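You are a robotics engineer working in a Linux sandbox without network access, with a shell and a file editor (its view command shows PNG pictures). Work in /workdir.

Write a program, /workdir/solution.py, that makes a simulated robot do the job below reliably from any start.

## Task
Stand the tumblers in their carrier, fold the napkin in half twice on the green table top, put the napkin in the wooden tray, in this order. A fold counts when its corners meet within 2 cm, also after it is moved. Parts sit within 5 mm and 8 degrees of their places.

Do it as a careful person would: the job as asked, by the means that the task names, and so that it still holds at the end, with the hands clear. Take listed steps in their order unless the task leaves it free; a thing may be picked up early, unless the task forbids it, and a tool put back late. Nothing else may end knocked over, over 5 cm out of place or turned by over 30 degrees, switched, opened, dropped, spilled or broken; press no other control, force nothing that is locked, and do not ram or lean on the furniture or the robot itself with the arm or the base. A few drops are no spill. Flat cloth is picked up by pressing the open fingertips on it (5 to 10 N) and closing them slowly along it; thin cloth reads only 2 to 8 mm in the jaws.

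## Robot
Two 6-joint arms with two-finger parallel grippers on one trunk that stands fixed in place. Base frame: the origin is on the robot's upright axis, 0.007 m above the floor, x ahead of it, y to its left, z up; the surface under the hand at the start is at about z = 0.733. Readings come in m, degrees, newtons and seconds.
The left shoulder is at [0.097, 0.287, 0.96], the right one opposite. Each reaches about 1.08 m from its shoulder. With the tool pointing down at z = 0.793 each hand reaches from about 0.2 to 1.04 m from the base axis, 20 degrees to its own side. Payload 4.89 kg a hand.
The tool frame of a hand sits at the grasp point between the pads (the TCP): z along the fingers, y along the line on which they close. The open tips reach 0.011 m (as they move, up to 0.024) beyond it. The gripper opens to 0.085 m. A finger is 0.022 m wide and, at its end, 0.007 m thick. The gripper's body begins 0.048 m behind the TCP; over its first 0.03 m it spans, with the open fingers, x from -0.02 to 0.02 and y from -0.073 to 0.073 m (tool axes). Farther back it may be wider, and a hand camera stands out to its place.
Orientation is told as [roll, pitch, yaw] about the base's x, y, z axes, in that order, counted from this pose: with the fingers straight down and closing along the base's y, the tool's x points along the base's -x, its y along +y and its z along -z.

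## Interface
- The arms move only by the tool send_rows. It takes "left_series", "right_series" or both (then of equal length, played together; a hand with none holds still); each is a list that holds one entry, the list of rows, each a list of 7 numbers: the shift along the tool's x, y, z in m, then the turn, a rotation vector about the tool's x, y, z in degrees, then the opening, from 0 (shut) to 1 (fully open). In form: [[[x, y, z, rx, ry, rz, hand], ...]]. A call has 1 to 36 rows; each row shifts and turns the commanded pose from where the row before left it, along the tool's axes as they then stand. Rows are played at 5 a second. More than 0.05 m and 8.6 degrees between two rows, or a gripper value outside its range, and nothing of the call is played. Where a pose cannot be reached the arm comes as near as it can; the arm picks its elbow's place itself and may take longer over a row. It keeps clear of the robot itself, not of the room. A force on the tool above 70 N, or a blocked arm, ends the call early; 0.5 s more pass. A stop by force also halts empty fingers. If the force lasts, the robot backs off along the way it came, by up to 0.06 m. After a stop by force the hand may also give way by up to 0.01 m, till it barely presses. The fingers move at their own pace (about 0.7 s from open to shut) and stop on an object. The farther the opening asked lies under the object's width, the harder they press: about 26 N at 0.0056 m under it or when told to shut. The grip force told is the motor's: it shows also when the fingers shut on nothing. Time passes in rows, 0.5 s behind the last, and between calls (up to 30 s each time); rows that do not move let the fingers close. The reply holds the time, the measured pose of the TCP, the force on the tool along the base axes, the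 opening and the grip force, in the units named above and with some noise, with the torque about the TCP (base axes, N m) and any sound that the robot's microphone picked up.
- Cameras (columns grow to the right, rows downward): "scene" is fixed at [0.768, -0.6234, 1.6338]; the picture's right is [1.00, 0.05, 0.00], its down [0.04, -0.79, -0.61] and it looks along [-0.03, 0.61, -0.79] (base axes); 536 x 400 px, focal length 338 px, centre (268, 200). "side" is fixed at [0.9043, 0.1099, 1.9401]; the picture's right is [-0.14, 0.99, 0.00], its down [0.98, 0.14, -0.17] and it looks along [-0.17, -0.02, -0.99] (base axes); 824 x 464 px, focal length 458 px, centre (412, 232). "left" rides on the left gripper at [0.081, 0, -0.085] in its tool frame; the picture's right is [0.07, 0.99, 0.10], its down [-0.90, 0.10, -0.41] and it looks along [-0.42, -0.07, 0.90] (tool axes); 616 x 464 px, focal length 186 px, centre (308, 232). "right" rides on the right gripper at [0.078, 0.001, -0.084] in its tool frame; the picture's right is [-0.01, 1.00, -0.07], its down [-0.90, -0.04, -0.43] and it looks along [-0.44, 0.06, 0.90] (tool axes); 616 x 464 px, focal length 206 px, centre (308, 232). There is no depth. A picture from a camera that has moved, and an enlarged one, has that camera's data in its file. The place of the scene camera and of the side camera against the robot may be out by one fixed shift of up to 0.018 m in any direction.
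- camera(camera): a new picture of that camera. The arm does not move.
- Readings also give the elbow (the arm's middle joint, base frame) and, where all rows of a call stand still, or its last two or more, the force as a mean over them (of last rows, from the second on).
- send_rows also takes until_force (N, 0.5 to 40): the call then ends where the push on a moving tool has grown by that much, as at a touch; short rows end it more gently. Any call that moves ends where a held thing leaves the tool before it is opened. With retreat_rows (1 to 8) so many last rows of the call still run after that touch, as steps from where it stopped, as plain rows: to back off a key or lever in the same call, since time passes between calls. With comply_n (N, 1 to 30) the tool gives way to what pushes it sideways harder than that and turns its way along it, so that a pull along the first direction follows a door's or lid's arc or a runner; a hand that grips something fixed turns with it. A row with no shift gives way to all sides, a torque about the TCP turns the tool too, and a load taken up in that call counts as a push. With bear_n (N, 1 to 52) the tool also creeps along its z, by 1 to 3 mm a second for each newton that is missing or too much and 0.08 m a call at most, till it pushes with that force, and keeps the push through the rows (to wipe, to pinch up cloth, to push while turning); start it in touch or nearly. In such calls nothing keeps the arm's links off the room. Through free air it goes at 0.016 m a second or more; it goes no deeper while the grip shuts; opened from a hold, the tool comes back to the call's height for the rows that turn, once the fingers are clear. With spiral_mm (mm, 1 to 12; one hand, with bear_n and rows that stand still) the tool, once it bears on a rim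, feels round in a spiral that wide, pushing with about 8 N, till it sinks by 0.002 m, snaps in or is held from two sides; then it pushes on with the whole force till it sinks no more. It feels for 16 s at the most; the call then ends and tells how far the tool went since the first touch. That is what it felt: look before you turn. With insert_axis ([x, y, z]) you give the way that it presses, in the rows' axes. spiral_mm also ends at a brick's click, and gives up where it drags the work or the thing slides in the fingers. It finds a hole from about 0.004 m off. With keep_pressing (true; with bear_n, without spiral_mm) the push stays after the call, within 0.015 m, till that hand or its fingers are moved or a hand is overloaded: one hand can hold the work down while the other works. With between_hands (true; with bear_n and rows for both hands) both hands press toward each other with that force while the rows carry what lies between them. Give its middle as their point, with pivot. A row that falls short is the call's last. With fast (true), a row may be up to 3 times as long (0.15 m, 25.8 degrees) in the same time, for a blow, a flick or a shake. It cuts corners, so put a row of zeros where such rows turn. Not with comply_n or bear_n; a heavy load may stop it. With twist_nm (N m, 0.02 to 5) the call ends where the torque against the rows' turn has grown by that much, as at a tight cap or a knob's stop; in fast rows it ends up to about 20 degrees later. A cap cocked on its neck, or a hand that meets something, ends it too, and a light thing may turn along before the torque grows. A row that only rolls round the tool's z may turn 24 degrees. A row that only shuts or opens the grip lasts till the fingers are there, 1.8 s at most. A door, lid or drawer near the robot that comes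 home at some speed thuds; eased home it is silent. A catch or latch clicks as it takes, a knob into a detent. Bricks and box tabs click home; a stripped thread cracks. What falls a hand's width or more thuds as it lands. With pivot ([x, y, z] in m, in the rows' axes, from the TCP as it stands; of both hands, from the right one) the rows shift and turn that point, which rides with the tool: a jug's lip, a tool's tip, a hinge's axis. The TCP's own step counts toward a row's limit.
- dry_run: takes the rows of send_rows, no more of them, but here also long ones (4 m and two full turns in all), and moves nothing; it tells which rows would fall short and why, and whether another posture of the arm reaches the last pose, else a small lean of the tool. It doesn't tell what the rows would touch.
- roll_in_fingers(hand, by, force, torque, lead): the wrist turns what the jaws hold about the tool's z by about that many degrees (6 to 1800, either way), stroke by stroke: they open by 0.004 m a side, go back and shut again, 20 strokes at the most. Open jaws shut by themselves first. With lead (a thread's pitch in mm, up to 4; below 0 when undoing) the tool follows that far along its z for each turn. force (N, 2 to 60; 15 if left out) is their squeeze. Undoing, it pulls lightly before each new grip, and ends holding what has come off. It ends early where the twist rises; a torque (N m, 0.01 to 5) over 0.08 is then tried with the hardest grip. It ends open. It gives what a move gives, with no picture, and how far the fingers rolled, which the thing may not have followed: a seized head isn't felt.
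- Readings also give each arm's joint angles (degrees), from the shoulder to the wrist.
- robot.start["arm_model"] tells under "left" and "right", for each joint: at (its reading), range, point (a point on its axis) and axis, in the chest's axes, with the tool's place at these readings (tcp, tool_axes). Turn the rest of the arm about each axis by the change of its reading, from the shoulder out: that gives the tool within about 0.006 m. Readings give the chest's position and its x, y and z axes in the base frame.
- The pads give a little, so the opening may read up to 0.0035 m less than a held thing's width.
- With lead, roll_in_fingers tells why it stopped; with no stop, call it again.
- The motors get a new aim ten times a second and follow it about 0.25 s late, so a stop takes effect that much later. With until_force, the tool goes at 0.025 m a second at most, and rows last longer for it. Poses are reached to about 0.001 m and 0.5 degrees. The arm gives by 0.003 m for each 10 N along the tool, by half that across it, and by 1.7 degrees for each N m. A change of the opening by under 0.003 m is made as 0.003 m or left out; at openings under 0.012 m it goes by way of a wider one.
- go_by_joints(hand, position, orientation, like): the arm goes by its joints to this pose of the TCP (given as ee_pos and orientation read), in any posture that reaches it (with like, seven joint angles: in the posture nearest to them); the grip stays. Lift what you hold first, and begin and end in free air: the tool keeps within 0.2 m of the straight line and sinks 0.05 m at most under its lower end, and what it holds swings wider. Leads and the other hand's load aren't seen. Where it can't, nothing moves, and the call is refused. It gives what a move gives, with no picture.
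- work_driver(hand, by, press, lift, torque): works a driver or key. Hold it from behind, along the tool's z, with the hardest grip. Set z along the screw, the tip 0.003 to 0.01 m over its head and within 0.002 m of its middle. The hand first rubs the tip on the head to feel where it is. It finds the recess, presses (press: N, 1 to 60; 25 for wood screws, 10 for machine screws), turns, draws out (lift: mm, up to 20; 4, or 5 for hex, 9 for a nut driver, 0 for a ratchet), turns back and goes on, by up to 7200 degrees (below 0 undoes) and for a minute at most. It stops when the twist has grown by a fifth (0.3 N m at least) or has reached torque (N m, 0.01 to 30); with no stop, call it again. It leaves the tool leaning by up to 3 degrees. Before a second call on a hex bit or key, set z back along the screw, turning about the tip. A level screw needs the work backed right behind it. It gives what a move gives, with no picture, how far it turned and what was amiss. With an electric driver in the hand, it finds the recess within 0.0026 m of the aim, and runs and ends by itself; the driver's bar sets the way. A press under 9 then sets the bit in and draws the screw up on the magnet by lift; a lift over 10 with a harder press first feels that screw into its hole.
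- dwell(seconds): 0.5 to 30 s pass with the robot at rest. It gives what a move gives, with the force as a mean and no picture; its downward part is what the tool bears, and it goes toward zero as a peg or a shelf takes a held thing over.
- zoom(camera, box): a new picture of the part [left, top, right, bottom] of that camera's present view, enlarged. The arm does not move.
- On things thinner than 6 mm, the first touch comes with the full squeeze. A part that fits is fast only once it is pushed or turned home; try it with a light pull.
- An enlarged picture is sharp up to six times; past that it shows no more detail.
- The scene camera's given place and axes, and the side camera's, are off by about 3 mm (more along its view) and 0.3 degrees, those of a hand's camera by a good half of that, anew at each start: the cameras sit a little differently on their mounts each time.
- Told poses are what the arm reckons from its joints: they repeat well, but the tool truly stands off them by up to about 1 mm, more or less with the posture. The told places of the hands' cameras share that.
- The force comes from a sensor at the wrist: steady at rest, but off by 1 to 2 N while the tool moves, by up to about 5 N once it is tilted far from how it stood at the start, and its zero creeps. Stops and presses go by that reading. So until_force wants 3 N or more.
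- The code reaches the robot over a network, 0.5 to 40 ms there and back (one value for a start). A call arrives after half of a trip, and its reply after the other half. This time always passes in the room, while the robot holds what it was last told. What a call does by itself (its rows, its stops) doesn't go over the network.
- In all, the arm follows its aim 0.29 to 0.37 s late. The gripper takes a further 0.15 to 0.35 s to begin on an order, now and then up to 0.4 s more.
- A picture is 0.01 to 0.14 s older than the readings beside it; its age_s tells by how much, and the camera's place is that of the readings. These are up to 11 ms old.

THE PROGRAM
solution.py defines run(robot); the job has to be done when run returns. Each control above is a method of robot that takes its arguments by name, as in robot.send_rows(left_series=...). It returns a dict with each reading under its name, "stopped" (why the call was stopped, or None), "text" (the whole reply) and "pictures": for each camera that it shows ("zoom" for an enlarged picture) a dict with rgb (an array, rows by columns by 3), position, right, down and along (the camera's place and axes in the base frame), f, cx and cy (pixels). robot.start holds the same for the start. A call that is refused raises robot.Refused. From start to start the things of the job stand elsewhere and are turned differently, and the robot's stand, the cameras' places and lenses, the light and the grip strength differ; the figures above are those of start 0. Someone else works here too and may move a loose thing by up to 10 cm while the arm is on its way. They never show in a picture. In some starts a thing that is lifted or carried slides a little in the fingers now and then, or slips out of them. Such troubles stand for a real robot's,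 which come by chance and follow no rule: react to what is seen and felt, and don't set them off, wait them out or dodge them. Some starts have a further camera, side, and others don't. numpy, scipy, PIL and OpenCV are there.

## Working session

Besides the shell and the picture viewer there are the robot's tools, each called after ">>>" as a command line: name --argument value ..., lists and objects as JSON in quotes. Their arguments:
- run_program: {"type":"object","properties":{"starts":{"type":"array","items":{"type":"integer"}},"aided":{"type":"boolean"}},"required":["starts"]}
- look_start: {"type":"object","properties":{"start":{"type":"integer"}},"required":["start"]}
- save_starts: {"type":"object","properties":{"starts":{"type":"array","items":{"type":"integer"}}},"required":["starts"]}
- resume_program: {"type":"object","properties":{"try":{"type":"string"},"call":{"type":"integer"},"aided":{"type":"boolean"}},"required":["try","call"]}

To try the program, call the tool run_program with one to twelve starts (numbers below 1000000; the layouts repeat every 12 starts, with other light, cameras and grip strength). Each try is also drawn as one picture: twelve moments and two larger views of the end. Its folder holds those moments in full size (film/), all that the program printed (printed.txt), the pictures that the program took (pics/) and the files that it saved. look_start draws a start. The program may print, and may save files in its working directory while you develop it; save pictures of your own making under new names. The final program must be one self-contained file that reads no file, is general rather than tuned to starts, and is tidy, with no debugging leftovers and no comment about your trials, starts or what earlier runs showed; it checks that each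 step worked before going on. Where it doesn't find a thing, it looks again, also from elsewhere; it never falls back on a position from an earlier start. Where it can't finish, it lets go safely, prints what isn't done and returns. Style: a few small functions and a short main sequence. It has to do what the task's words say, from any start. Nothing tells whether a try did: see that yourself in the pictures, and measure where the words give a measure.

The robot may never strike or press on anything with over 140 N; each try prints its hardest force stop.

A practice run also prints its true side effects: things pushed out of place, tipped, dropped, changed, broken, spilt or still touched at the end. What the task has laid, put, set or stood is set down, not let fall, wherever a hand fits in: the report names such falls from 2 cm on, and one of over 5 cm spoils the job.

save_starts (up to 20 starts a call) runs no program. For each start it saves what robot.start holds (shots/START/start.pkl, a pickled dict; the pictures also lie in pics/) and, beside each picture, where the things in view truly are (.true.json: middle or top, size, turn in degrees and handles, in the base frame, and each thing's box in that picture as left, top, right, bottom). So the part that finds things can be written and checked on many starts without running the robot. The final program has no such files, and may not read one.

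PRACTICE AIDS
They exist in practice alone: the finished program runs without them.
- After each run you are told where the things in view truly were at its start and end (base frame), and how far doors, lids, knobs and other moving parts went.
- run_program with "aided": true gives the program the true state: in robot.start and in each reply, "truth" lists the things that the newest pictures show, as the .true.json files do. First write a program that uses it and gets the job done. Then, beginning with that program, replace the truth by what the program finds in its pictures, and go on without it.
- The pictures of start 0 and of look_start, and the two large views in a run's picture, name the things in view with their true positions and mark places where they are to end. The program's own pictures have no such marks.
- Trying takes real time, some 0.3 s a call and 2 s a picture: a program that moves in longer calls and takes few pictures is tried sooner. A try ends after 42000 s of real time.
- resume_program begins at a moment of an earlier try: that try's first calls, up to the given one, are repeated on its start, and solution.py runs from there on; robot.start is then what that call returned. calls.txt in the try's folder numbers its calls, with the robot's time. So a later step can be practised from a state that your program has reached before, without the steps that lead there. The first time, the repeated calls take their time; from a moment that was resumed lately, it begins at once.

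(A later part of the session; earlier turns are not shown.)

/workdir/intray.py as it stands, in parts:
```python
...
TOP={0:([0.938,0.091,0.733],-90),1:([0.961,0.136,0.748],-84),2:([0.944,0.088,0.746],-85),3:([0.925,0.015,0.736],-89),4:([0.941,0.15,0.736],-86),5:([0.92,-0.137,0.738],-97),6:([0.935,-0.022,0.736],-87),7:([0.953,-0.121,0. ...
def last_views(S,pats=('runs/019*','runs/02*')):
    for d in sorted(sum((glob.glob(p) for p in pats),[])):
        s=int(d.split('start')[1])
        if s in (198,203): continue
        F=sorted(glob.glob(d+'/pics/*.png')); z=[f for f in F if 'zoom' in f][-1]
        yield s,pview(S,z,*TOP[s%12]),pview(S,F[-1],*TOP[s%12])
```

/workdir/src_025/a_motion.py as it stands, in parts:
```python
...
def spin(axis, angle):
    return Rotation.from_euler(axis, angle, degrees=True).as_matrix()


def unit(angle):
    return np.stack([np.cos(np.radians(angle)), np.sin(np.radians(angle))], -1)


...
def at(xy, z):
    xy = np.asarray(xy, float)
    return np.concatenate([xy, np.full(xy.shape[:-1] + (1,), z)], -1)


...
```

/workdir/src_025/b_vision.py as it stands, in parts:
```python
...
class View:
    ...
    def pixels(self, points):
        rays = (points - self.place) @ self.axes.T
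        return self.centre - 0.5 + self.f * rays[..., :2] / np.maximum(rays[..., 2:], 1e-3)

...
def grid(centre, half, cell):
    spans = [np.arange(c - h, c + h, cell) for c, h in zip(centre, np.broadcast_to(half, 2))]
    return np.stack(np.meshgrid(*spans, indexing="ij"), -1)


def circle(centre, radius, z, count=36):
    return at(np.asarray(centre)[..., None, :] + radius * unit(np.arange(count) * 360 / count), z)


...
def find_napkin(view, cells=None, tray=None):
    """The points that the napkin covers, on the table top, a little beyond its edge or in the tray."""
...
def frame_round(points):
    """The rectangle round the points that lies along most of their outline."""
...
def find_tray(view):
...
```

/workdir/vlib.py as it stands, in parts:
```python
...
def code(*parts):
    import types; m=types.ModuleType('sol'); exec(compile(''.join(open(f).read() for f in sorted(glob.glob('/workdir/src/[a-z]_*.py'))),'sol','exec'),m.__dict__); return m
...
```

>>> run_program --starts '[236,237,238,239,240,241,242,243,244,245,246,247]'

```text
start 236: the program ran to its end; ended at 366 s after 244 calls; force stops 0; side effects: none; picture: runs/025_start236/film.png
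truly, at the start (base frame, m): tumbler carrier middle [0.942, 0.376, 0.793], turned 86.0 degrees; steel tea tumbler middle [0.692, 0.306, 0.77], turned -13.0 degrees; steel tea tumbler middle [0.774, 0.495, 0.77], turned -135.0 degrees; steel tea tumbler middle [0.652, 0.426, 0.77], turned 81.0 degrees; steel tea tumbler middle [0.77, 0.232, 0.77], turned -125.0 degrees; steel tea tumbler middle [0.777, 0.334, 0.77], turned 173.0 degrees; steel tea tumbler middle [0.783, 0.413, 0.77], turned -83.0 degrees; napkin middle [0.883, 0.004, 0.737], its own corners [[0.692, 0.165, 0.737], [0.718, -0.186, 0.737], [1.075, -0.159, 0.737], [1.047, 0.193, 0.737]], 100% lying open; green table top top [1.003, 0.013, 0.736], turned -86.0 degrees; tea tray top [0.904, -0.365, 0.741], turned -116.0 degrees
truly, at the end (base frame, m): tumbler carrier middle [0.939, 0.375, 0.793], turned 86.0 degrees; steel tea tumbler middle [0.886, 0.409, 0.774], turned -12.0 degrees; steel tea tumbler middle [0.942, 0.436, 0.774], turned 177.0 degrees; steel tea tumbler middle [0.881, 0.346, 0.774], turned 33.0 degrees; steel tea tumbler middle [0.933, 0.313, 0.774], turned -89.0 degrees; steel tea tumbler middle [0.989, 0.341, 0.774], turned -72.0 degrees; steel tea tumbler middle [0.994, 0.401, 0.774], turned -128.0 degrees; napkin middle [0.906, -0.37, 0.743], its own corners [[0.942, -0.477, 0.744], [0.942, -0.481, 0.742], [0.945, -0.481, 0.742], [0.934, -0.475, 0.746]], 26% lying open; green table top top [1.003, 0.013, 0.736], turned -86.0 degrees; tea tray top [0.904, -0.365, 0.741], turned -116.0 degrees

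start 237: the program ran to its end; ended at 383 s after 254 calls; force stops 0; side effects: none; picture: runs/025_start237/film.png
truly, at the start (base frame, m): tumbler carrier middle [0.967, 0.445, 0.803], turned -25.0 degrees; steel tea tumbler middle [0.643, 0.311, 0.781], turned 165.0 degrees; steel tea tumbler middle [0.606, 0.411, 0.781], turned 111.0 degrees; steel tea tumbler middle [0.602, 0.532, 0.781], turned -131.0 degrees; steel tea tumbler middle [0.785, 0.324, 0.781], turned -82.0 degrees; steel tea tumbler middle [0.666, 0.569, 0.781], turned -8.0 degrees; steel tea tumbler middle [0.778, 0.464, 0.781], turned -12.0 degrees; napkin middle [0.815, 0.099, 0.749], its own corners [[0.639, 0.258, 0.747], [0.666, -0.094, 0.747], [0.797, -0.003, 0.747], [0.995, 0.277, 0.76]], 82% lying open; green table top top [0.95, 0.106, 0.746], turned -86.0 degrees; tea tray top [0.809, -0.239, 0.751], turned -85.0 degrees; wooden tray middle [0.809, -0.239, 0.757], turned -85.0 degrees
truly, at the end (base frame, m): tumbler carrier middle [0.967, 0.445, 0.803], turned -25.0 degrees; steel tea tumbler middle [0.971, 0.382, 0.784], turned -159.0 degrees; steel tea tumbler middle [0.911, 0.472, 0.784], turned 110.0 degrees; steel tea tumbler middle [0.914, 0.408, 0.784], turned -100.0 degrees; steel tea tumbler middle [1.018, 0.481, 0.784], turned -58.0 degrees; steel tea tumbler middle [0.963, 0.506, 0.784], turned -44.0 degrees; steel tea tumbler middle [1.024, 0.416, 0.784], turned -10.0 degrees; napkin middle [0.811, -0.241, 0.755], its own corners [[0.9, -0.314, 0.754], [0.902, -0.316, 0.753], [0.901, -0.315, 0.752], [0.896, -0.315, 0.757]], 26% lying open; green table top top [0.95, 0.106, 0.746], turned -86.0 degrees; tea tray top [0.809, -0.239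, 0.751], turned -85.0 degrees; wooden tray middle [0.809, -0.239, 0.757], turned -85.0 degrees
Looking again, because the tumbler is not between the fingers.

start 238: the program ran to its end; ended at 385 s after 254 calls; force stops 0; side effects: none; picture: runs/025_start238/film.png
truly, at the start (base frame, m): tumbler carrier middle [0.922, 0.419, 0.803], turned 23.0 degrees; steel tea tumbler middle [0.868, 0.616, 0.78], turned -176.0 degrees; steel tea tumbler middle [0.675, 0.301, 0.78], turned 136.0 degrees; steel tea tumbler middle [0.681, 0.52, 0.78], turned -131.0 degrees; steel tea tumbler middle [0.764, 0.302, 0.78], turned -71.0 degrees; steel tea tumbler middle [0.758, 0.436, 0.78], turned -102.0 degrees; steel tea tumbler middle [0.692, 0.375, 0.78], turned 75.0 degrees; napkin middle [0.874, 0.071, 0.747], its own corners [[0.686, 0.236, 0.746], [0.706, -0.116, 0.746], [1.063, -0.095, 0.746], [1.042, 0.257, 0.746]], 99% lying open; green table top top [0.971, 0.083, 0.746], turned -89.0 degrees; tea tray top [0.877, -0.323, 0.751], turned -117.0 degrees
truly, at the end (base frame, m): tumbler carrier middle [0.922, 0.419, 0.803], turned 24.0 degrees; steel tea tumbler middle [0.981, 0.444, 0.784], turned -175.0 degrees; steel tea tumbler middle [0.863, 0.392, 0.784], turned 86.0 degrees; steel tea tumbler middle [0.871, 0.456, 0.784], turned -129.0 degrees; steel tea tumbler middle [0.928, 0.481, 0.784], turned -119.0 degrees; steel tea tumbler middle [0.971, 0.381, 0.784], turned 6.0 degrees; steel tea tumbler middle [0.914, 0.357, 0.784], turned 88.0 degrees; napkin middle [0.877, -0.324, 0.753], its own corners [[0.914, -0.436, 0.753], [0.91, -0.439, 0.752], [0.916, -0.438, 0.751], [0.909, -0.435, 0.756]], 26% lying open; green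 table top top [0.971, 0.083, 0.746], turned -89.0 degrees; tea tray top [0.877, -0.323, 0.751], turned -117.0 degrees
Looking again, because the tumbler is not between the fingers.

start 239: the program ran to its end; ended at 366 s after 243 calls; force stops 0; side effects: none; picture: runs/025_start239/film.png
truly, at the start (base frame, m): tumbler carrier middle [0.898, 0.373, 0.797], turned 117.0 degrees; steel tea tumbler middle [0.604, 0.285, 0.774], turned -103.0 degrees; steel tea tumbler middle [0.612, 0.395, 0.774], turned -90.0 degrees; steel tea tumbler middle [0.599, 0.562, 0.774], turned -41.0 degrees; steel tea tumbler middle [0.708, 0.284, 0.774], turned -93.0 degrees; steel tea tumbler middle [0.752, 0.415, 0.774], turned -116.0 degrees; steel tea tumbler middle [0.75, 0.54, 0.774], turned -15.0 degrees; napkin middle [0.806, 0.069, 0.738], its own corners [[0.608, 0.222, 0.738], [0.65, -0.128, 0.738], [1.005, -0.085, 0.738], [0.962, 0.265, 0.738]], 100% lying open; green table top top [0.925, 0.084, 0.737], turned -83.0 degrees; tea tray top [0.854, -0.327, 0.742], turned -100.0 degrees; wooden tray middle [0.854, -0.327, 0.748], turned -100.0 degrees
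truly, at the end (base frame, m): tumbler carrier middle [0.896, 0.374, 0.797], turned 116.0 degrees; steel tea tumbler middle [0.858, 0.319, 0.778], turned -103.0 degrees; steel tea tumbler middle [0.866, 0.435, 0.778], turned -112.0 degrees; steel tea tumbler middle [0.828, 0.379, 0.778], turned 16.0 degrees; steel tea tumbler middle [0.925, 0.315, 0.778], turned -34.0 degrees; steel tea tumbler middle [0.964, 0.371, 0.778], turned -117.0 degrees; steel tea tumbler middle [0.932, 0.43, 0.778], turned -94.0 degrees; napkin middle [0.855, -0.329, 0.745], its own corners [[0.921, -0.421, 0.745], [0.923, -0.425, 0.744], [0.924, -0.426, 0.743], [0.915, -0.424, 0.747]], 26% lying open; green table top top [0.925, 0.084, 0.737], turned -83.0 degrees; tea tray top [0.854, -0.327, 0.742], turned -100.0 degrees; wooden tray middle [0.854, -0.327, 0.748], turned -100.0 degrees

start 240: the program ran to its end; ended at 547 s after 344 calls; force stops 0; side effects: none; picture: runs/025_start240/film.png
truly, at the start (base frame, m): tumbler carrier middle [0.947, 0.45, 0.79], turned -45.0 degrees; steel tea tumbler middle [0.661, 0.309, 0.767], turned -81.0 degrees; steel tea tumbler middle [0.639, 0.391, 0.767], turned -85.0 degrees; steel tea tumbler middle [0.693, 0.631, 0.767], turned -56.0 degrees; steel tea tumbler middle [0.759, 0.311, 0.767], turned -90.0 degrees; steel tea tumbler middle [0.645, 0.514, 0.767], turned -174.0 degrees; steel tea tumbler middle [0.777, 0.533, 0.767], turned -83.0 degrees; napkin middle [0.823, 0.071, 0.734], its own corners [[0.645, 0.248, 0.733], [0.644, -0.104, 0.733], [1.001, -0.105, 0.733], [1.002, 0.247, 0.733]], 100% lying open; green table top top [0.938, 0.091, 0.733], turned -90.0 degrees; tea tray top [0.808,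 -0.297, 0.738], turned -103.0 degrees; wooden tray middle [0.808, -0.297, 0.744], turned -103.0 degrees
truly, at the end (base frame, m): tumbler carrier middle [0.946, 0.452, 0.79], turned -45.0 degrees; steel tea tumbler middle [0.93, 0.391, 0.771], turned -50.0 degrees; steel tea tumbler middle [0.99, 0.408, 0.771], turned -18.0 degrees; steel tea tumbler middle [0.962, 0.512, 0.771], turned -104.0 degrees; steel tea tumbler middle [1.008, 0.468, 0.771], turned -113.0 degrees; steel tea tumbler middle [0.902, 0.497, 0.771], turned -175.0 degrees; steel tea tumbler middle [0.884, 0.437, 0.771], turned 59.0 degrees; napkin middle [0.809, -0.298, 0.74], its own corners [[0.866, -0.397, 0.74], [0.872, -0.397, 0.739], [0.873, -0.402, 0.738], [0.862, -0.397, 0.742]], 26% lying open; green table top top [0.938, 0.091, 0.733], turned -90.0 degrees; tea tray top [0.808, -0.297, 0.738], turned -103.0 degrees; wooden tray middle [0.808, -0.297, 0.744], turned -103.0 degrees
Looking again, because the tumbler slipped from the fingers.
Looking again, because stopped in row 10 (left hand): the held thing left the tool; the commanded pose is now the measured one.
Looking again, because stopped in row 11 (left hand): the held thing left the tool; the commanded pose is now the measured one.

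start 241: the program ran to its end; ended at 368 s after 244 calls; force stops 0; side effects: none; picture: runs/025_start241/film.png
truly, at the start (base frame, m): tumbler carrier middle [0.914, 0.455, 0.805], turned -90.0 degrees; steel tea tumbler middle [0.657, 0.364, 0.783], turned -159.0 degrees; steel tea tumbler middle [0.599, 0.458, 0.783], turned 98.0 degrees; steel tea tumbler middle [0.778, 0.408, 0.783], turned 81.0 degrees; steel tea tumbler middle [0.811, 0.652, 0.783], turned 14.0 degrees; steel tea tumbler middle [0.664, 0.607, 0.783], turned -93.0 degrees; steel tea tumbler middle [0.691, 0.534, 0.783], turned -154.0 degrees; napkin middle [0.855, 0.113, 0.749], its own corners [[0.662, 0.272, 0.749], [0.693, -0.079, 0.749], [1.049, -0.047, 0.749], [1.017, 0.304, 0.749]], 100% lying open; green table top top [0.961, 0.136, 0.748], turned -84.0 degrees; tea tray top [0.843, -0.249, 0.753], turned -88.0 degrees
truly, at the end (base frame, m): tumbler carrier middle [0.914, 0.455, 0.805], turned -90.0 degrees; steel tea tumbler middle [0.915, 0.392, 0.787], turned -124.0 degrees; steel tea tumbler middle [0.858, 0.424, 0.787], turned -178.0 degrees; steel tea tumbler middle [0.969, 0.488, 0.787], turned -38.0 degrees; steel tea tumbler middle [0.968, 0.424, 0.787], turned 127.0 degrees; steel tea tumbler middle [0.859, 0.488, 0.787], turned -94.0 degrees; steel tea tumbler middle [0.914, 0.517, 0.787], turned -178.0 degrees; napkin middle [0.838, -0.251, 0.757], its own corners [[0.76, -0.336, 0.756], [0.76, -0.341, 0.755], [0.76, -0.341, 0.754], [0.758, -0.333, 0.759]], 26% lying open; green table top top [0.961, 0.136, 0.748], turned -84.0 degrees; tea tray top [0.843, -0.249, 0.753], turned -88.0 degrees

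start 242: the program ran to its end; ended at 450 s after 296 calls; force stops 0; side effects: none; picture: runs/025_start242/film.png
truly, at the start (base frame, m): tumbler carrier middle [0.897, 0.402, 0.806], turned 96.0 degrees; steel tea tumbler middle [0.632, 0.297, 0.782], turned 51.0 degrees; steel tea tumbler middle [0.633, 0.41, 0.782], turned -87.0 degrees; steel tea tumbler middle [0.596, 0.617, 0.782], turned -85.0 degrees; steel tea tumbler middle [0.712, 0.308, 0.782], turned 178.0 degrees; steel tea tumbler middle [0.717, 0.457, 0.782], turned -83.0 degrees; steel tea tumbler middle [0.707, 0.574, 0.782], turned 101.0 degrees; napkin middle [0.817, 0.068, 0.747], its own corners [[0.623, 0.226, 0.747], [0.655, -0.125, 0.747], [1.011, -0.092, 0.747], [0.978, 0.26, 0.747]], 100% lying open; green table top top [0.944, 0.088, 0.746], turned -85.0 degrees; tea tray top [0.897, -0.291, 0.751], turned -57.0 degrees
truly, at the end (base frame, m): tumbler carrier middle [0.897, 0.402, 0.806], turned 95.0 degrees; steel tea tumbler middle [0.903, 0.335, 0.786], turned 94.0 degrees; steel tea tumbler middle [0.837, 0.431, 0.786], turned 155.0 degrees; steel tea tumbler middle [0.842, 0.363, 0.786], turned 147.0 degrees; steel tea tumbler middle [0.958, 0.373, 0.786], turned -62.0 degrees; steel tea tumbler middle [0.952, 0.441, 0.786], turned 173.0 degrees; steel tea tumbler middle [0.891, 0.468, 0.786], turned 60.0 degrees; napkin middle [0.895, -0.297, 0.753], its own corners [[0.871, -0.411, 0.753], [0.869, -0.411, 0.752], [0.869, -0.413, 0.751], [0.869, -0.409, 0.756]], 27% lying open; green table top top [0.944, 0.088, 0.746], turned -85.0 degrees; tea tray top [0.897, -0.291, 0.751], turned -57.0 degrees
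Looking again, because the tumbler is no longer where it was.
Looking again, because stopped in row 9 (left hand): the held thing left the tool; the commanded pose is now the measured one.
Looking again, because stopped in row 19 (left hand): the held thing left the tool; the commanded pose is now the measured one.

start 243: the program ran to its end; ended at 399 s after 264 calls; force stops 0; side effects: none; picture: runs/025_start243/film.png
truly, at the start (base frame, m): tumbler carrier middle [0.892, 0.333, 0.792], turned -178.0 degrees; steel tea tumbler middle [0.654, 0.296, 0.77], turned 33.0 degrees; steel tea tumbler middle [0.694, 0.414, 0.77], turned -177.0 degrees; steel tea tumbler middle [0.617, 0.432, 0.77], turned -35.0 degrees; steel tea tumbler middle [0.721, 0.251, 0.77], turned -113.0 degrees; steel tea tumbler middle [0.736, 0.344, 0.77], turned -83.0 degrees; steel tea tumbler middle [0.818, 0.57, 0.77], turned 51.0 degrees; napkin middle [0.802, 0.025, 0.739], its own corners [[0.624, 0.186, 0.736], [0.647, -0.171, 0.739], [0.9, 0.051, 0.738], [0.981, 0.191, 0.736]], 83% lying open; green table top top [0.925, 0.015, 0.736], turned -89.0 degrees; tea tray top [0.859, -0.317, 0.741], turned -82.0 degrees
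truly, at the end (base frame, m): tumbler carrier middle [0.892, 0.334, 0.792], turned -178.0 degrees; steel tea tumbler middle [0.861, 0.278, 0.774], turned 45.0 degrees; steel tea tumbler middle [0.859, 0.386, 0.774], turned 169.0 degrees; steel tea tumbler middle [0.828, 0.333, 0.774], turned 31.0 degrees; steel tea tumbler middle [0.923, 0.282, 0.774], turned -42.0 degrees; steel tea tumbler middle [0.955, 0.336, 0.774], turned -29.0 degrees; steel tea tumbler middle [0.921, 0.387, 0.774], turned -21.0 degrees; napkin middle [0.857, -0.318, 0.743], its own corners [[0.788, -0.411, 0.743], [0.788, -0.413, 0.742], [0.789, -0.415, 0.741], [0.787, -0.405, 0.745]], 26% lying open; green table top top [0.925, 0.015, 0.736], turned -89.0 degrees; tea tray top [0.859, -0.317, 0.741], turned -82.0 degrees; wooden tray middle [0.859, -0.317, 0.747], turned -82.0 degrees
Looking again, because the tumbler did not go into its hole.

start 244: the program ran to its end; ended at 366 s after 233 calls; force stops 0; side effects: none; picture: runs/025_start244/film.png
truly, at the start (base frame, m): tumbler carrier middle [0.889, 0.51, 0.793], turned -154.0 degrees; steel tea tumbler middle [0.633, 0.363, 0.771], turned 144.0 degrees; steel tea tumbler middle [0.612, 0.457, 0.771], turned -107.0 degrees; steel tea tumbler middle [0.6, 0.537, 0.771], turned -78.0 degrees; steel tea tumbler middle [0.736, 0.363, 0.771], turned -72.0 degrees; steel tea tumbler middle [0.69, 0.477, 0.771], turned 61.0 degrees; steel tea tumbler middle [0.727, 0.593, 0.771], turned -2.0 degrees; napkin middle [0.88, 0.135, 0.737], its own corners [[0.688, 0.294, 0.737], [0.717, -0.056, 0.737], [1.073, -0.026, 0.737], [1.043, 0.325, 0.737]], 100% lying open; green table top top [0.941, 0.15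, 0.736], turned -86.0 degrees; tea tray top [0.815, -0.228, 0.741], turned -120.0 degrees; wooden tray middle [0.815, -0.228, 0.746], turned -120.0 degrees
truly, at the end (base frame, m): tumbler carrier middle [0.889, 0.508, 0.793], turned -154.0 degrees; steel tea tumbler middle [0.883, 0.445, 0.775], turned 179.0 degrees; steel tea tumbler middle [0.831, 0.48, 0.775], turned -153.0 degrees; steel tea tumbler middle [0.835, 0.544, 0.775], turned -48.0 degrees; steel tea tumbler middle [0.941, 0.471, 0.775], turned -133.0 degrees; steel tea tumbler middle [0.893, 0.57, 0.775], turned 13.0 degrees; steel tea tumbler middle [0.944, 0.535, 0.775], turned -116.0 degrees; napkin middle [0.814, -0.23, 0.744], its own corners [[0.847, -0.342, 0.743], [0.843, -0.345, 0.742], [0.844, -0.344, 0.741], [0.84, -0.343, 0.745]], 26% lying open; green table top top [0.941, 0.15, 0.736], turned -86.0 degrees; tea tray top [0.815, -0.228, 0.741], turned -120.0 degrees; wooden tray middle [0.815, -0.228, 0.746], turned -120.0 degrees

start 245: the program ran to its end; ended at 376 s after 251 calls; force stops 0; side effects: none; picture: runs/025_start245/film.png
truly, at the start (base frame, m): tumbler carrier middle [0.938, 0.168, 0.794], turned -67.0 degrees; steel tea tumbler middle [0.669, 0.13, 0.772], turned 163.0 degrees; steel tea tumbler middle [0.694, 0.471, 0.772], turned 13.0 degrees; steel tea tumbler middle [0.697, 0.291, 0.772], turned -92.0 degrees; steel tea tumbler middle [0.91, 0.381, 0.772], turned -127.0 degrees; steel tea tumbler middle [0.766, 0.174, 0.772], turned -95.0 degrees; steel tea tumbler middle [0.814, 0.369, 0.772], turned -83.0 degrees; napkin middle [0.791, -0.124, 0.741], its own corners [[0.645, 0.073, 0.739], [0.604, -0.278, 0.739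], [0.959, -0.312, 0.746], [0.845, 0.016, 0.742]], 86% lying open; green table top top [0.92, -0.137, 0.738], turned -97.0 degrees; tea tray top [0.837, -0.527, 0.743], turned -74.0 degrees
truly, at the end (base frame, m): tumbler carrier middle [0.939, 0.169, 0.794], turned -67.0 degrees; steel tea tumbler middle [0.964, 0.113, 0.776], turned -158.0 degrees; steel tea tumbler middle [0.878, 0.177, 0.776], turned 15.0 degrees; steel tea tumbler middle [0.903, 0.12, 0.776], turned -86.0 degrees; steel tea tumbler middle [0.978, 0.217, 0.776], turned 179.0 degrees; steel tea tumbler middle [1.002, 0.16, 0.776], turned -118.0 degrees; steel tea tumbler middle [0.915, 0.227, 0.776], turned -94.0 degrees; napkin middle [0.836, -0.527, 0.746], its own corners [[0.781, -0.629, 0.746], [0.782, -0.634, 0.745], [0.782, -0.634, 0.744], [0.779, -0.625, 0.747]], 27% lying open; green table top top [0.92, -0.137, 0.738], turned -97.0 degrees; tea tray top [0.837, -0.527, 0.743], turned -74.0 degrees; wooden tray middle [0.837, -0.527, 0.749], turned -74.0 degrees
Looking again, because the tumbler is no longer where it was.

start 246: the program ran to its end; ended at 372 s after 243 calls; force stops 0; side effects: none; picture: runs/025_start246/film.png
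truly, at the start (base frame, m): tumbler carrier middle [0.96, 0.389, 0.8], turned -152.0 degrees; steel tea tumbler middle [0.759, 0.203, 0.775], turned -69.0 degrees; steel tea tumbler middle [0.623, 0.185, 0.775], turned -136.0 degrees; steel tea tumbler middle [0.599, 0.406, 0.775], turned 142.0 degrees; steel tea tumbler middle [0.609, 0.305, 0.775], turned -80.0 degrees; steel tea tumbler middle [0.741, 0.301, 0.775], turned -28.0 degrees; steel tea tumbler middle [0.707, 0.477, 0.775], turned -39.0 degrees; napkin middle [0.836, -0.034, 0.737], its own corners [[0.642, 0.124, 0.737], [0.674, -0.226, 0.737], [1.03, -0.194, 0.737], [0.997, 0.157, 0.737]], 99% lying open; green table top top [0.935, -0.022, 0.736], turned -87.0 degrees; tea tray top [0.842, -0.39, 0.741], turned -90.0 degrees; wooden tray middle [0.842, -0.39, 0.747], turned -90.0 degrees
truly, at the end (base frame, m): tumbler carrier middle [0.96, 0.389, 0.8], turned -152.0 degrees; steel tea tumbler middle [0.961, 0.461, 0.779], turned -111.0 degrees; steel tea tumbler middle [0.895, 0.356, 0.779], turned 134.0 degrees; steel tea tumbler middle [0.898, 0.428, 0.779], turned 142.0 degrees; steel tea tumbler middle [0.956, 0.32, 0.779], turned -50.0 degrees; steel tea tumbler middle [1.018, 0.352, 0.779], turned 92.0 degrees; steel tea tumbler middle [1.023, 0.422, 0.779], turned -50.0 degrees; napkin middle [0.843, -0.392, 0.743], its own corners [[0.919, -0.474, 0.743], [0.924, -0.472, 0.742], [0.924, -0.472, 0.741], [0.918, -0.472, 0.745]], 25% lying open; green table top top [0.935, -0.022, 0.736], turned -87.0 degrees; tea tray top [0.842, -0.39, 0.741], turned -90.0 degrees; wooden tray middle [0.842, -0.39, 0.747], turned -90.0 degrees

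start 247: the program ran to its end; ended at 383 s after 255 calls; force stops 0; side effects: none; picture: runs/025_start247/film.png
truly, at the start (base frame, m): tumbler carrier middle [0.942, 0.331, 0.792], turned 148.0 degrees; steel tea tumbler middle [0.672, 0.128, 0.768], turned -131.0 degrees; steel tea tumbler middle [0.719, 0.492, 0.768], turned 36.0 degrees; steel tea tumbler middle [0.669, 0.22, 0.768], turned -150.0 degrees; steel tea tumbler middle [0.791, 0.148, 0.768], turned -135.0 degrees; steel tea tumbler middle [0.737, 0.361, 0.768], turned 99.0 degrees; steel tea tumbler middle [0.926, 0.158, 0.768], turned 81.0 degrees; napkin middle [0.855, -0.132, 0.732], its own corners [[0.686, 0.052, 0.732], [0.668, -0.299, 0.732], [1.025, -0.317, 0.732], [1.042, 0.036, 0.732]], 99% lying open; green table top top [0.953, -0.121, 0.731], turned -93.0 degrees; tea tray top [0.878, -0.514, 0.736], turned -53.0 degrees
truly, at the end (base frame, m): tumbler carrier middle [0.941, 0.332, 0.792], turned 147.0 degrees; steel tea tumbler middle [0.882, 0.369, 0.772], turned -47.0 degrees; steel tea tumbler middle [0.945, 0.4, 0.772], turned -3.0 degrees; steel tea tumbler middle [0.879, 0.302, 0.772], turned -132.0 degrees; steel tea tumbler middle [0.937, 0.265, 0.772], turned -92.0 degrees; steel tea tumbler middle [0.999, 0.363, 0.772], turned -21.0 degrees; steel tea tumbler middle [0.998, 0.295, 0.772], turned 116.0 degrees; napkin middle [0.878, -0.515, 0.739], its own corners [[0.864, -0.628, 0.739], [0.863, -0.631, 0.738], [0.865, -0.631, 0.737], [0.861, -0.627, 0.741]], 26% lying open; green table top top [0.953, -0.121, 0.731], turned -93.0 degrees; tea tray top [0.878, -0.514, 0.736], turned -53.0 degrees
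Looking again, because the tumbler slipped from the fingers.
```

```bash
cd /workdir && md5sum solution.py; ls runs/025_start242 runs/025_start242/pics | head -20; cat > m25.py <<'E'
import numpy as np, itertools
D={
236:([0.939,0.375],86,[[0.886,0.409],[0.942,0.436],[0.881,0.346],[0.933,0.313],[0.989,0.341],[0.994,0.401]],[0.906,-0.37],[[0.942,-0.477,0.744],[0.942,-0.481,0.742],[0.945,-0.481,0.742],[0.934,-0.475,0.746]],[0.904,-0.365],-116),
237:([0.967,0.445],-25,[[0.971,0.382],[0.911,0.472],[0.914,0.408],[1.018,0.481],[0.963,0.506],[1.024,0.416]],[0.811,-0.241],[[0.9,-0.314,0.754],[0.902,-0.316,0.753],[0.901,-0.315,0.752],[0.896,-0.315,0.757]],[0.809,-0.239],-85),
238:([0.922,0.419],24,[[0.981,0.444],[0.863,0.392],[0.871,0.456],[0.928,0.481],[0.971,0.381],[0.914,0.357]],[0.877,-0.324],[[0.914,-0.436,0.753],[0.91,-0.439,0.752],[0.916,-0.438,0.751],[0.909,-0.435,0.756]],[0.877,-0.323],-117),
239:([0.896,0.374],116,[[0.858,0.319],[0.866,0.435],[0.828,0.379],[0.925,0.315],[0.964,0.371],[0.932,0.43]],[0.855,-0.329],[[0.921,-0.421,0.745],[0.923,-0.425,0.744],[0.924,-0.426,0.743],[0.915,-0.424,0.747]],[0.854,-0.327],-100),
240:([0.946,0.452],-45,[[0.93,0.391],[0.99,0.408],[0.962,0.512],[1.008,0.468],[0.902,0.497],[0.884,0.437]],[0.809,-0.298],[[0.866,-0.397,0.74],[0.872,-0.397,0.739],[0.873,-0.402,0.738],[0.862,-0.397,0.742]],[0.808,-0.297],-103),
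241:([0.914,0.455],-90,[[0.915,0.392],[0.858,0.424],[0.969,0.488],[0.968,0.424],[0.859,0.488],[0.914,0.517]],[0.838,-0.251],[[0.76,-0.336,0.756],[0.76,-0.341,0.755],[0.76,-0.341,0.754],[0.758,-0.333,0.759]],[0.843,-0.249],-88),
242:([0.897,0.402],95,[[0.903,0.335],[0.837,0.431],[0.842,0.363],[0.958,0.373],[0.952,0.441],[0.891,0.468]],[0.895,-0.297],[[0.871,-0.411,0.753],[0.869,-0.411,0.752],[0.869,-0.413,0.751],[0.869,-0.409,0.756]],[0.897,-0.291],-57),
243:([0.892,0.334],-178,[[0.861,0.278],[0.859,0.386],[0.828,0.333],[0.923,0.282],[0.955,0.336],[0.921,0.387]],[0.857,-0.318],[[0.788,-0.411,0.743],[0.788,-0.413,0.742],[0.789,-0.415,0.741],[0.787,-0.405,0.745]],[0.859,-0.317],-82),
244:([0.889,0.508],-154,[[0.883,0.445],[0.831,0.48],[0.835,0.544],[0.941,0.471],[0.893,0.57],[0.944,0.535]],[0.814,-0.23],[[0.847,-0.342,0.743],[0.843,-0.345,0.742],[0.844,-0.344,0.741],[0.84,-0.343,0.745]],[0.815,-0.228],-120),
245:([0.939,0.169],-67,[[0.964,0.113],[0.878,0.177],[0.903,0.12],[0.978,0.217],[1.002,0.16],[0.915,0.227]],[0.836,-0.527],[[0.781,-0.629,0.746],[0.782,-0.634,0.745],[0.782,-0.634,0.744],[0.779,-0.625,0.747]],[0.837,-0.527],-74),
246:([0.96,0.389],-152,[[0.961,0.461],[0.895,0.356],[0.898,0.428],[0.956,0.32],[1.018,0.352],[1.023,0.422]],[0.843,-0.392],[[0.919,-0.474,0.743],[0.924,-0.472,0.742],[0.924,-0.472,0.741],[0.918,-0.472,0.745]],[0.842,-0.39],-90),
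247:([0.941,0.332],147,[[0.882,0.369],[0.945,0.4],[0.879,0.302],[0.937,0.265],[0.999,0.363],[0.998,0.295]],[0.878,-0.515],[[0.864,-0.628,0.739],[0.863,-0.631,0.738],[0.865,-0.631,0.737],[0.861,-0.627,0.741]],[0.878,-0.514],-53),
}
def report(D):
  for s,(c,t,T,n,C,tr,tt) in D.items():
    c,T,n,C,tr=map(np.array,(c,T,n,C,tr)); r=np.linalg.norm(T-c,axis=1).mean()
    a=np.radians(t+np.arange(0,360,60)); H=c+r*np.c_[np.cos(a),np.sin(a)]
    e=np.linalg.norm(T[:,None]-H,axis=2).min(1).max()
    sp=max(np.linalg.norm(p-q) for p,q in itertools.combinations(C,2))
    d=C[:,:2].mean(0)-n; ang=(np.degrees(np.arctan2(d[1],d[0]))-45-tt+45)%90-45; u=d/np.linalg.norm(d)
    print(s,'tumbler<=%.1fmm'%(e*1e3),'corners %.1fmm'%(sp*1e3),'centre %.1fmm'%(np.linalg.norm(n-tr)*1e3),'(to free corner %.1f, across %.1f)'%((n-tr)@u*1e3,(n-tr)@[-u[1],u[0]]*1e3),'xy',((n-tr)*1e3).round(),'turn %.1f'%ang)
if __name__=='__main__': report(D)
E
python3 m25.py
```

```text
0b019da2c977979a0297c4a763757cc3  solution.py
runs/025_start242:
calls.txt
film
film.png
pics
printed.txt
solution.py

runs/025_start242/pics:
000_left.json
000_left.png
000_right.json
000_right.png
000_scene.json
000_scene.png
000_side.json
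000_side.png
002_left.json
002_left.png
003_right.json
236 tumbler<=2.8mm corners 13.2mm centre 5.4mm (to free corner 5.4, across 0.4) xy [ 2. -5.] turn -1.2
237 tumbler<=2.4mm corners 7.3mm centre 2.8mm (to free corner 2.8, across -0.3) xy [ 2. -2.] turn 0.2
238 tumbler<=2.3mm corners 9.1mm centre 1.0mm (to free corner 1.0, across -0.3) xy [ 0. -1.] turn -0.7
239 tumbler<=1.9mm corners 10.0mm centre 2.2mm (to free corner 2.2, across -0.3) xy [ 1. -2.] turn -0.3
240 tumbler<=1.7mm corners 12.7mm centre 1.4mm (to free corner 1.4, across 0.4) xy [ 1. -1.] turn -1.4
241 tumbler<=1.4mm corners 9.6mm centre 5.4mm (to free corner 4.8, across -2.4) xy [-5. -2.] turn 0.9
242 tumbler<=1.0mm corners 6.4mm centre 6.3mm (to free corner 6.3, across -0.6) xy [-2. -6.] turn -0.6
243 tumbler<=2.2mm corners 11.0mm centre 2.2mm (to free corner 2.0, across -1.0) xy [-2. -1.] turn 0.4
244 tumbler<=2.0mm corners 7.3mm centre 2.2mm (to free corner 1.7, across -1.5) xy [-1. -2.] turn -0.4
245 tumbler<=2.3mm corners 9.9mm centre 1.0mm (to free corner 0.5, across -0.9) xy [-1.  0.] turn 1.0
246 tumbler<=2.6mm corners 7.2mm centre 2.2mm (to free corner 2.1, across -0.7) xy [ 1. -2.] turn -0.8
247 tumbler<=2.5mm corners 6.9mm centre 1.0mm (to free corner 1.0, across 0.1) xy [ 0. -1.] turn 0.6
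```

View /workdir/runs/025_start242/film.png

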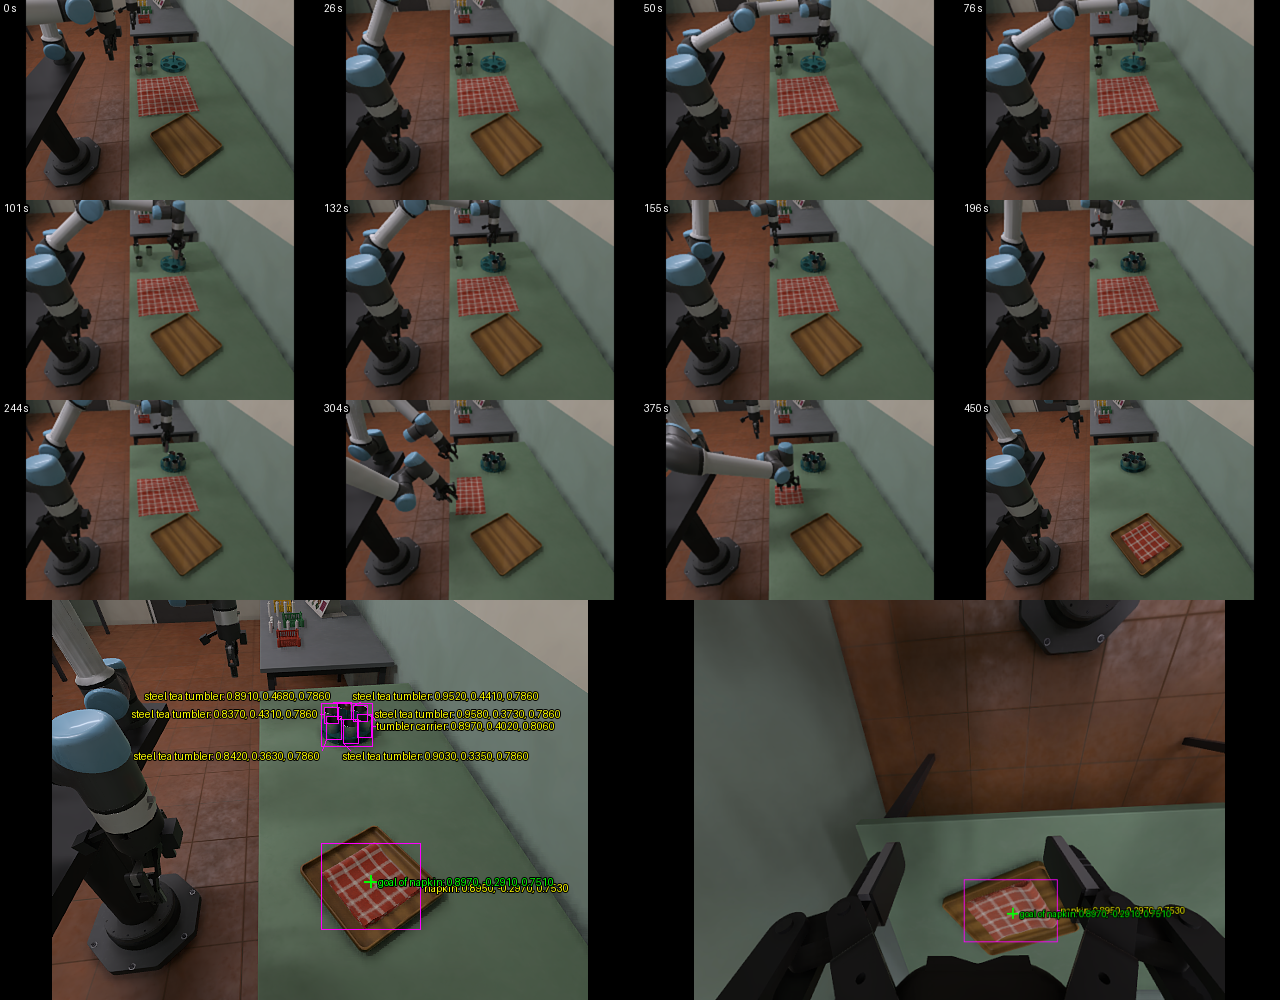

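```bash
cd /workdir && cat pv.py intray.py; sed -n 1,40p vlib.py; for s in 236 241 242 238; do echo $s; tail -22 runs/025_start$s/calls.txt | cut -c1-70 | awk '{printf "%s | ", $0} END {print ""}' | cut -c1-900; done
```

```text
from vlib import *
def pview(S,f,top,yaw,w=0.085):
    p=load(f); A=S.spin('z',yaw+90); o=np.array(top)-A[:,0]*0.36
    M=np.array([[0,1,0],[-.9,0,-.43],[-.43,0,.9]]); ax=np.array([p['right'],p['down'],p['along']])@A; T=ax.T@M; place=(p['position']-o)@A
    return S.View(p['rgb'],place,ax,p['f'],[p['cx'],p['cy']],S.Pose(place-T@S.CAMERA,T,w)),p['rgb']
# last tray views of every finished run -> (name, zoom View, wide View)
from pv import *
import re,os
TOP={0:([0.938,0.091,0.733],-90),1:([0.961,0.136,0.748],-84),2:([0.944,0.088,0.746],-85),3:([0.925,0.015,0.736],-89),4:([0.941,0.15,0.736],-86),5:([0.92,-0.137,0.738],-97),6:([0.935,-0.022,0.736],-87),7:([0.953,-0.121,0.731],-93),8:([1.003,0.013,0.736],-86),9:([0.95,0.106,0.746],-86),10:([0.971,0.083,0.746],-89),11:([0.925,0.084,0.737],-83)}
def last_views(S,pats=('runs/019*','runs/02*')):
    for d in sorted(sum((glob.glob(p) for p in pats),[])):
        s=int(d.split('start')[1])
        if s in (198,203): continue
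        F=sorted(glob.glob(d+'/pics/*.png')); z=[f for f in F if 'zoom' in f][-1]
        yield s,pview(S,z,*TOP[s%12]),pview(S,F[-1],*TOP[s%12])
import numpy as np, cv2, json, glob, pickle
np.set_printoptions(precision=4,suppress=True,linewidth=200)
def load(f):
    f=f.replace('.png','').replace('.json','')
    d=json.load(open(f+'.json')); d={k:(np.array(v) if isinstance(v,list) else v) for k,v in d.items()}
    d['rgb']=cv2.imread(f+'.png')[:,:,::-1].copy(); return d
def proj(pic,P):
    d=np.asarray(P,float)-pic['position']; z=d@pic['along']
    return np.stack([pic['cx']+pic['f']*(d@pic['right'])/z-0.5,pic['cy']+pic['f']*(d@pic['down'])/z-0.5],-1)
def rect(pic,c,z,half,res):
    n=int(2*half/res); a=(np.arange(n)-n/2+.5)*res
    X,Y=np.meshgrid(c[0]+a,c[1]+a,indexing='ij')
    uv=proj(pic,np.stack([X,Y,np.full_like(X,z)],-1)).astype(np.float32)
    return cv2.remap(pic['rgb'],uv[...,0],uv[...,1],cv2.INTER_CUBIC)
def truth(s):
    out={}
    for f in sorted(glob.glob('shots/%d/pics/*.true.json'%s)):
        for t in json.load(open(f))['things']:
            k=(t['name'],tuple(t.get('centre',t.get('top'))))
            out[k]=t
    return list(out.values())
def named(T,n): return [t for t in T if t['name']==n]
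def views(d):
    V=pickle.load(open(d+'/views.pkl','rb'))
    if 'zoom' in V[0]: return [dict(v,file=d+'/v%03d.png'%v['n']) for v in V]
    F=[f for f in sorted(glob.glob(d+'/pics/*.png')) if '/000_' not in f and 'zoom' not in f]
    if len(F)!=len(V): print('count differs',d,len(F),len(V))
    for v,f in zip(V,F): v['file']=f
    return V
def rgb(v): return cv2.imread(v['file'])[:,:,::-1].copy()
def code(*parts):
    import types; m=types.ModuleType('sol'); exec(compile(''.join(open(f).read() for f in sorted(glob.glob('/workdir/src/[a-z]_*.py'))),'sol','exec'),m.__dict__); return m
def mk(S,v): return S.View(rgb(v),v['place'],v['axes'],v['f'],v['centre'],S.Pose(*v['pose'][:2],v['gap']))
def shotview(S,s,h):
    d=pickle.load(open('/workdir/shots/%d/start.pkl'%s,'rb')); T=truth(s); tb=named(T,'green table top')[0]
    class R: start=d; camera=staticmethod(lambda camera:d)
    rig=S.Rig(R); rig.axes=S.spin('z',tb['yaw']+90); rig.origin=tb['top']-rig.axes[:,0]*0.36
    return rig,rig.look(h),T,d['pictures'][h]['rgb']
236
223 334.1 s send_rows | 224 342.1 s send_rows | 225 346.5 s send_rows | 226 348.2 s send_rows | 227 349.4 s send_rows | 228 350.5 s send_rows | 229 352.8 s send_rows | 230 352.8 s camera | 231 352.8 s zoom | 232 352.8 s camera | 233 355.4 s send_rows | 234 355.4 s camera | 235 357.5 s send_rows | 236 358.7 s send_rows | 237 359.6 s send_rows | 238 360.9 s send_rows | 239 362.7 s send_rows | 240 362.7 s camera | 241 362.8 s zoom | 242 362.8 s camera | 243 363.7 s send_rows | 244 366.5 s send_rows | 
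241
223 332.5 s send_rows | 224 340.6 s send_rows | 225 347.8 s send_rows | 226 349.2 s send_rows | 227 350.4 s send_rows | 228 351.5 s send_rows | 229 354.1 s send_rows | 230 354.1 s camera | 231 354.1 s zoom | 232 354.2 s camera | 233 356.7 s send_rows | 234 356.7 s camera | 235 358.8 s send_rows | 236 360.0 s send_rows | 237 360.8 s send_rows | 238 362.0 s send_rows | 239 363.9 s send_rows | 240 363.9 s camera | 241 363.9 s zoom | 242 363.9 s camera | 243 364.9 s send_rows | 244 367.6 s send_rows | 
242
275 415.0 s send_rows | 276 422.9 s send_rows | 277 430.1 s send_rows | 278 431.8 s send_rows | 279 433.0 s send_rows | 280 434.1 s send_rows | 281 436.5 s send_rows | 282 436.5 s camera | 283 436.6 s zoom | 284 436.6 s camera | 285 438.9 s send_rows | 286 439.0 s camera | 287 441.1 s send_rows | 288 442.3 s send_rows | 289 443.1 s send_rows | 290 444.4 s send_rows | 291 446.2 s send_rows | 292 446.2 s camera | 293 446.3 s zoom | 294 446.3 s camera | 295 447.2 s send_rows | 296 450.1 s send_rows | 
238
233 351.9 s send_rows | 234 359.8 s send_rows | 235 365.2 s send_rows | 236 366.7 s send_rows | 237 367.9 s send_rows | 238 369.0 s send_rows | 239 371.2 s send_rows | 240 371.3 s camera | 241 371.3 s zoom | 242 371.4 s camera | 243 373.7 s send_rows | 244 373.8 s camera | 245 375.9 s send_rows | 246 377.2 s send_rows | 247 378.0 s send_rows | 248 379.3 s send_rows | 249 381.1 s send_rows | 250 381.2 s camera | 251 381.2 s zoom | 252 381.3 s camera | 253 382.2 s send_rows | 254 384.9 s send_rows | 
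```

```bash
cd /workdir && cat > it2.py <<'E'
from intray import *
from m25 import D
S=code(); tiles=[]
for s,(z,zr),(w,wr) in last_views(S,('runs/025*',)):
    top,yaw=TOP[s%12]; A=S.spin('z',yaw+90); o=np.array(top)-A[:,0]*0.36
    L=lambda p:((np.append(p[:2],top[2])-o)@A)[:2]
    n,tr,C=L(D[s][3]),L(D[s][5]),np.array([L(c) for c in D[s][4]])
    tray=S.find_tray(z); cloth=S.find_napkin(w,tray=tray); sq=S.frame_round(cloth)
    cz=S.find_napkin(z,tray=tray); sz=S.frame_round(cz)
    u=C.mean(0)-n; u/=np.linalg.norm(u); B=np.array([u,[-u[1],u[0]]])*1e3
    print(s,'tray err',(B@(tray.centre-tr)).round(1),'sides',tray.sides.round(3),'| frame err',(B@(sq.centre-n)).round(1),'zoom',(B@(sz.centre-n)).round(1),'mean',(B@(cloth.mean(0)-n)).round(1),'sides',sq.sides.round(3),'| seen off',(B@(sq.centre-tray.centre)).round(1),'true off',(B@(n-tr)).round(1),'cam',(w.place[:2]-tr).round(2))
    if s in (236,241,242,238,247,237):
        cells=S.grid(tr,0.2,0.001); uv=z.pixels(S.at(cells,0.008)).astype(np.float32)
        im=cv2.remap(zr,uv[...,0],uv[...,1],cv2.INTER_CUBIC); im=np.clip(im*(200/np.percentile(im,99)),0,255).astype(np.uint8)
        P=lambda p:tuple(int(round(v)) for v in ((p-cells[0,0])/0.001)[::-1])
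        for q,col in ((tray,(0,255,255)),(sq,(255,255,0))):
            ax=S.unit(q.turn+np.array([0,90])); pts=[q.centre+(np.array(sg)*q.sides/2)@ax for sg in ((1,1),(1,-1),(-1,-1),(-1,1))]
            cv2.polylines(im,[np.array([P(p) for p in pts])],True,col,1); cv2.drawMarker(im,P(q.centre),col,0,8)
        cv2.drawMarker(im,P(n),(0,255,0),1,8)
        for c in C: cv2.circle(im,P(c),2,(0,255,0),-1)
        cv2.putText(im,str(s),(5,20),0,.6,(255,255,255),2); tiles.append(im[:400,:400])
cv2.imwrite('v/tray25.png',np.vstack([np.hstack(tiles[:3]),np.hstack(tiles[3:])])[:,:,::-1])
E
python3 it2.py 2>&1 | sed 's/  */ /g'
```

```text
236 tray err [-1.6 -3.3] sides [0.263 0.263] | frame err [-4.2 -2.1] zoom [-4.6 -2.1] mean [-4.9 -3.3] sides [0.176 0.177] | seen off [2.8 1.5] true off [5.4 0.4] cam [-0.09 0.02]
237 tray err [0.1 0.7] sides [0.232 0.231] | frame err [-3.4 1.4] zoom [-2.9 1.4] mean [-4.1 1.1] sides [0.176 0.177] | seen off [-0.7 0.4] true off [ 2.8 -0.3] cam [-0.04 -0.04]
238 tray err [ 2.5 -4.1] sides [0.272 0.272] | frame err [ 0.8 -4.4] zoom [ 0.4 -3.9] mean [ 0.7 -5.5] sides [0.177 0.177] | seen off [-0.8 -0.6] true off [ 1. -0.3] cam [-0.09 0.01]
239 tray err [-2.9 -1.8] sides [0.245 0.245] | frame err [-4. -1.4] zoom [-4.3 -1.3] mean [-5.2 -2.2] sides [0.175 0.178] | seen off [1.1 0.1] true off [ 2.2 -0.3] cam [-0.06 -0. ]
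240 tray err [-0.3 -1.2] sides [0.249 0.249] | frame err [-2.6 -2.2] zoom [-2.5 -1.9] mean [-2.5 -3.3] sides [0.175 0.178] | seen off [-1. -0.7] true off [1.4 0.4] cam [-0.02 -0.02]
241 tray err [-0.7 1.2] sides [0.254 0.253] | frame err [-4.5 2.7] zoom [-4.9 2.2] mean [-4.2 1.2] sides [0.177 0.175] | seen off [ 1.1 -0.9] true off [ 4.8 -2.4] cam [-0.06 -0.03]
242 tray err [ 3.6 -1.6] sides [0.259 0.26 ] | frame err [-2. 0.5] zoom [-1.2 -0.4] mean [-1.6 -0.9] sides [0.179 0.179] | seen off [0.6 1.4] true off [ 6.3 -0.6] cam [-0.1 -0.01]
243 tray err [ 0.7 -2.5] sides [0.267 0.267] | frame err [-2. -1.5] zoom [-2.2 -1.4] mean [-1.7 -2. ] sides [0.177 0.176] | seen off [-0.6 -0. ] true off [ 2. -1.] cam [-0.08 -0.03]
244 tray err [-0.2 -2.3] sides [0.25 0.25] | frame err [-3.6 -2. ] zoom [-3.4 -2.2] mean [-3.6 -3.6] sides [0.178 0.178] | seen off [-1.7 -1.2] true off [ 1.7 -1.5] cam [-0.03 -0. ]
245 tray err [-2.4 -2.4] sides [0.261 0.261] | frame err [-4.6 -2. ] zoom [-4.4 -1.7] mean [-4.8 -2.6] sides [0.178 0.177] | seen off [-1.8 -0.5] true off [ 0.5 -0.9] cam [-0.06 0.04]
246 tray err [-4.7 1.2] sides [0.255 0.255] | frame err [-6.2 0.8] zoom [-6.2 0.7] mean [-6.9 -0.3] sides [0.174 0.175] | seen off [ 0.7 -1.1] true off [ 2.1 -0.7] cam [-0.06 0.03]
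247 tray err [-0.8 2. ] sides [0.242 0.244] | frame err [-3.1 1.5] zoom [-1.8 2.3] mean [-3.5 0.9] sides [0.18 0.18] | seen off [-1.3 -0.4] true off [1. 0.1] cam [-0.1 0.13]
```

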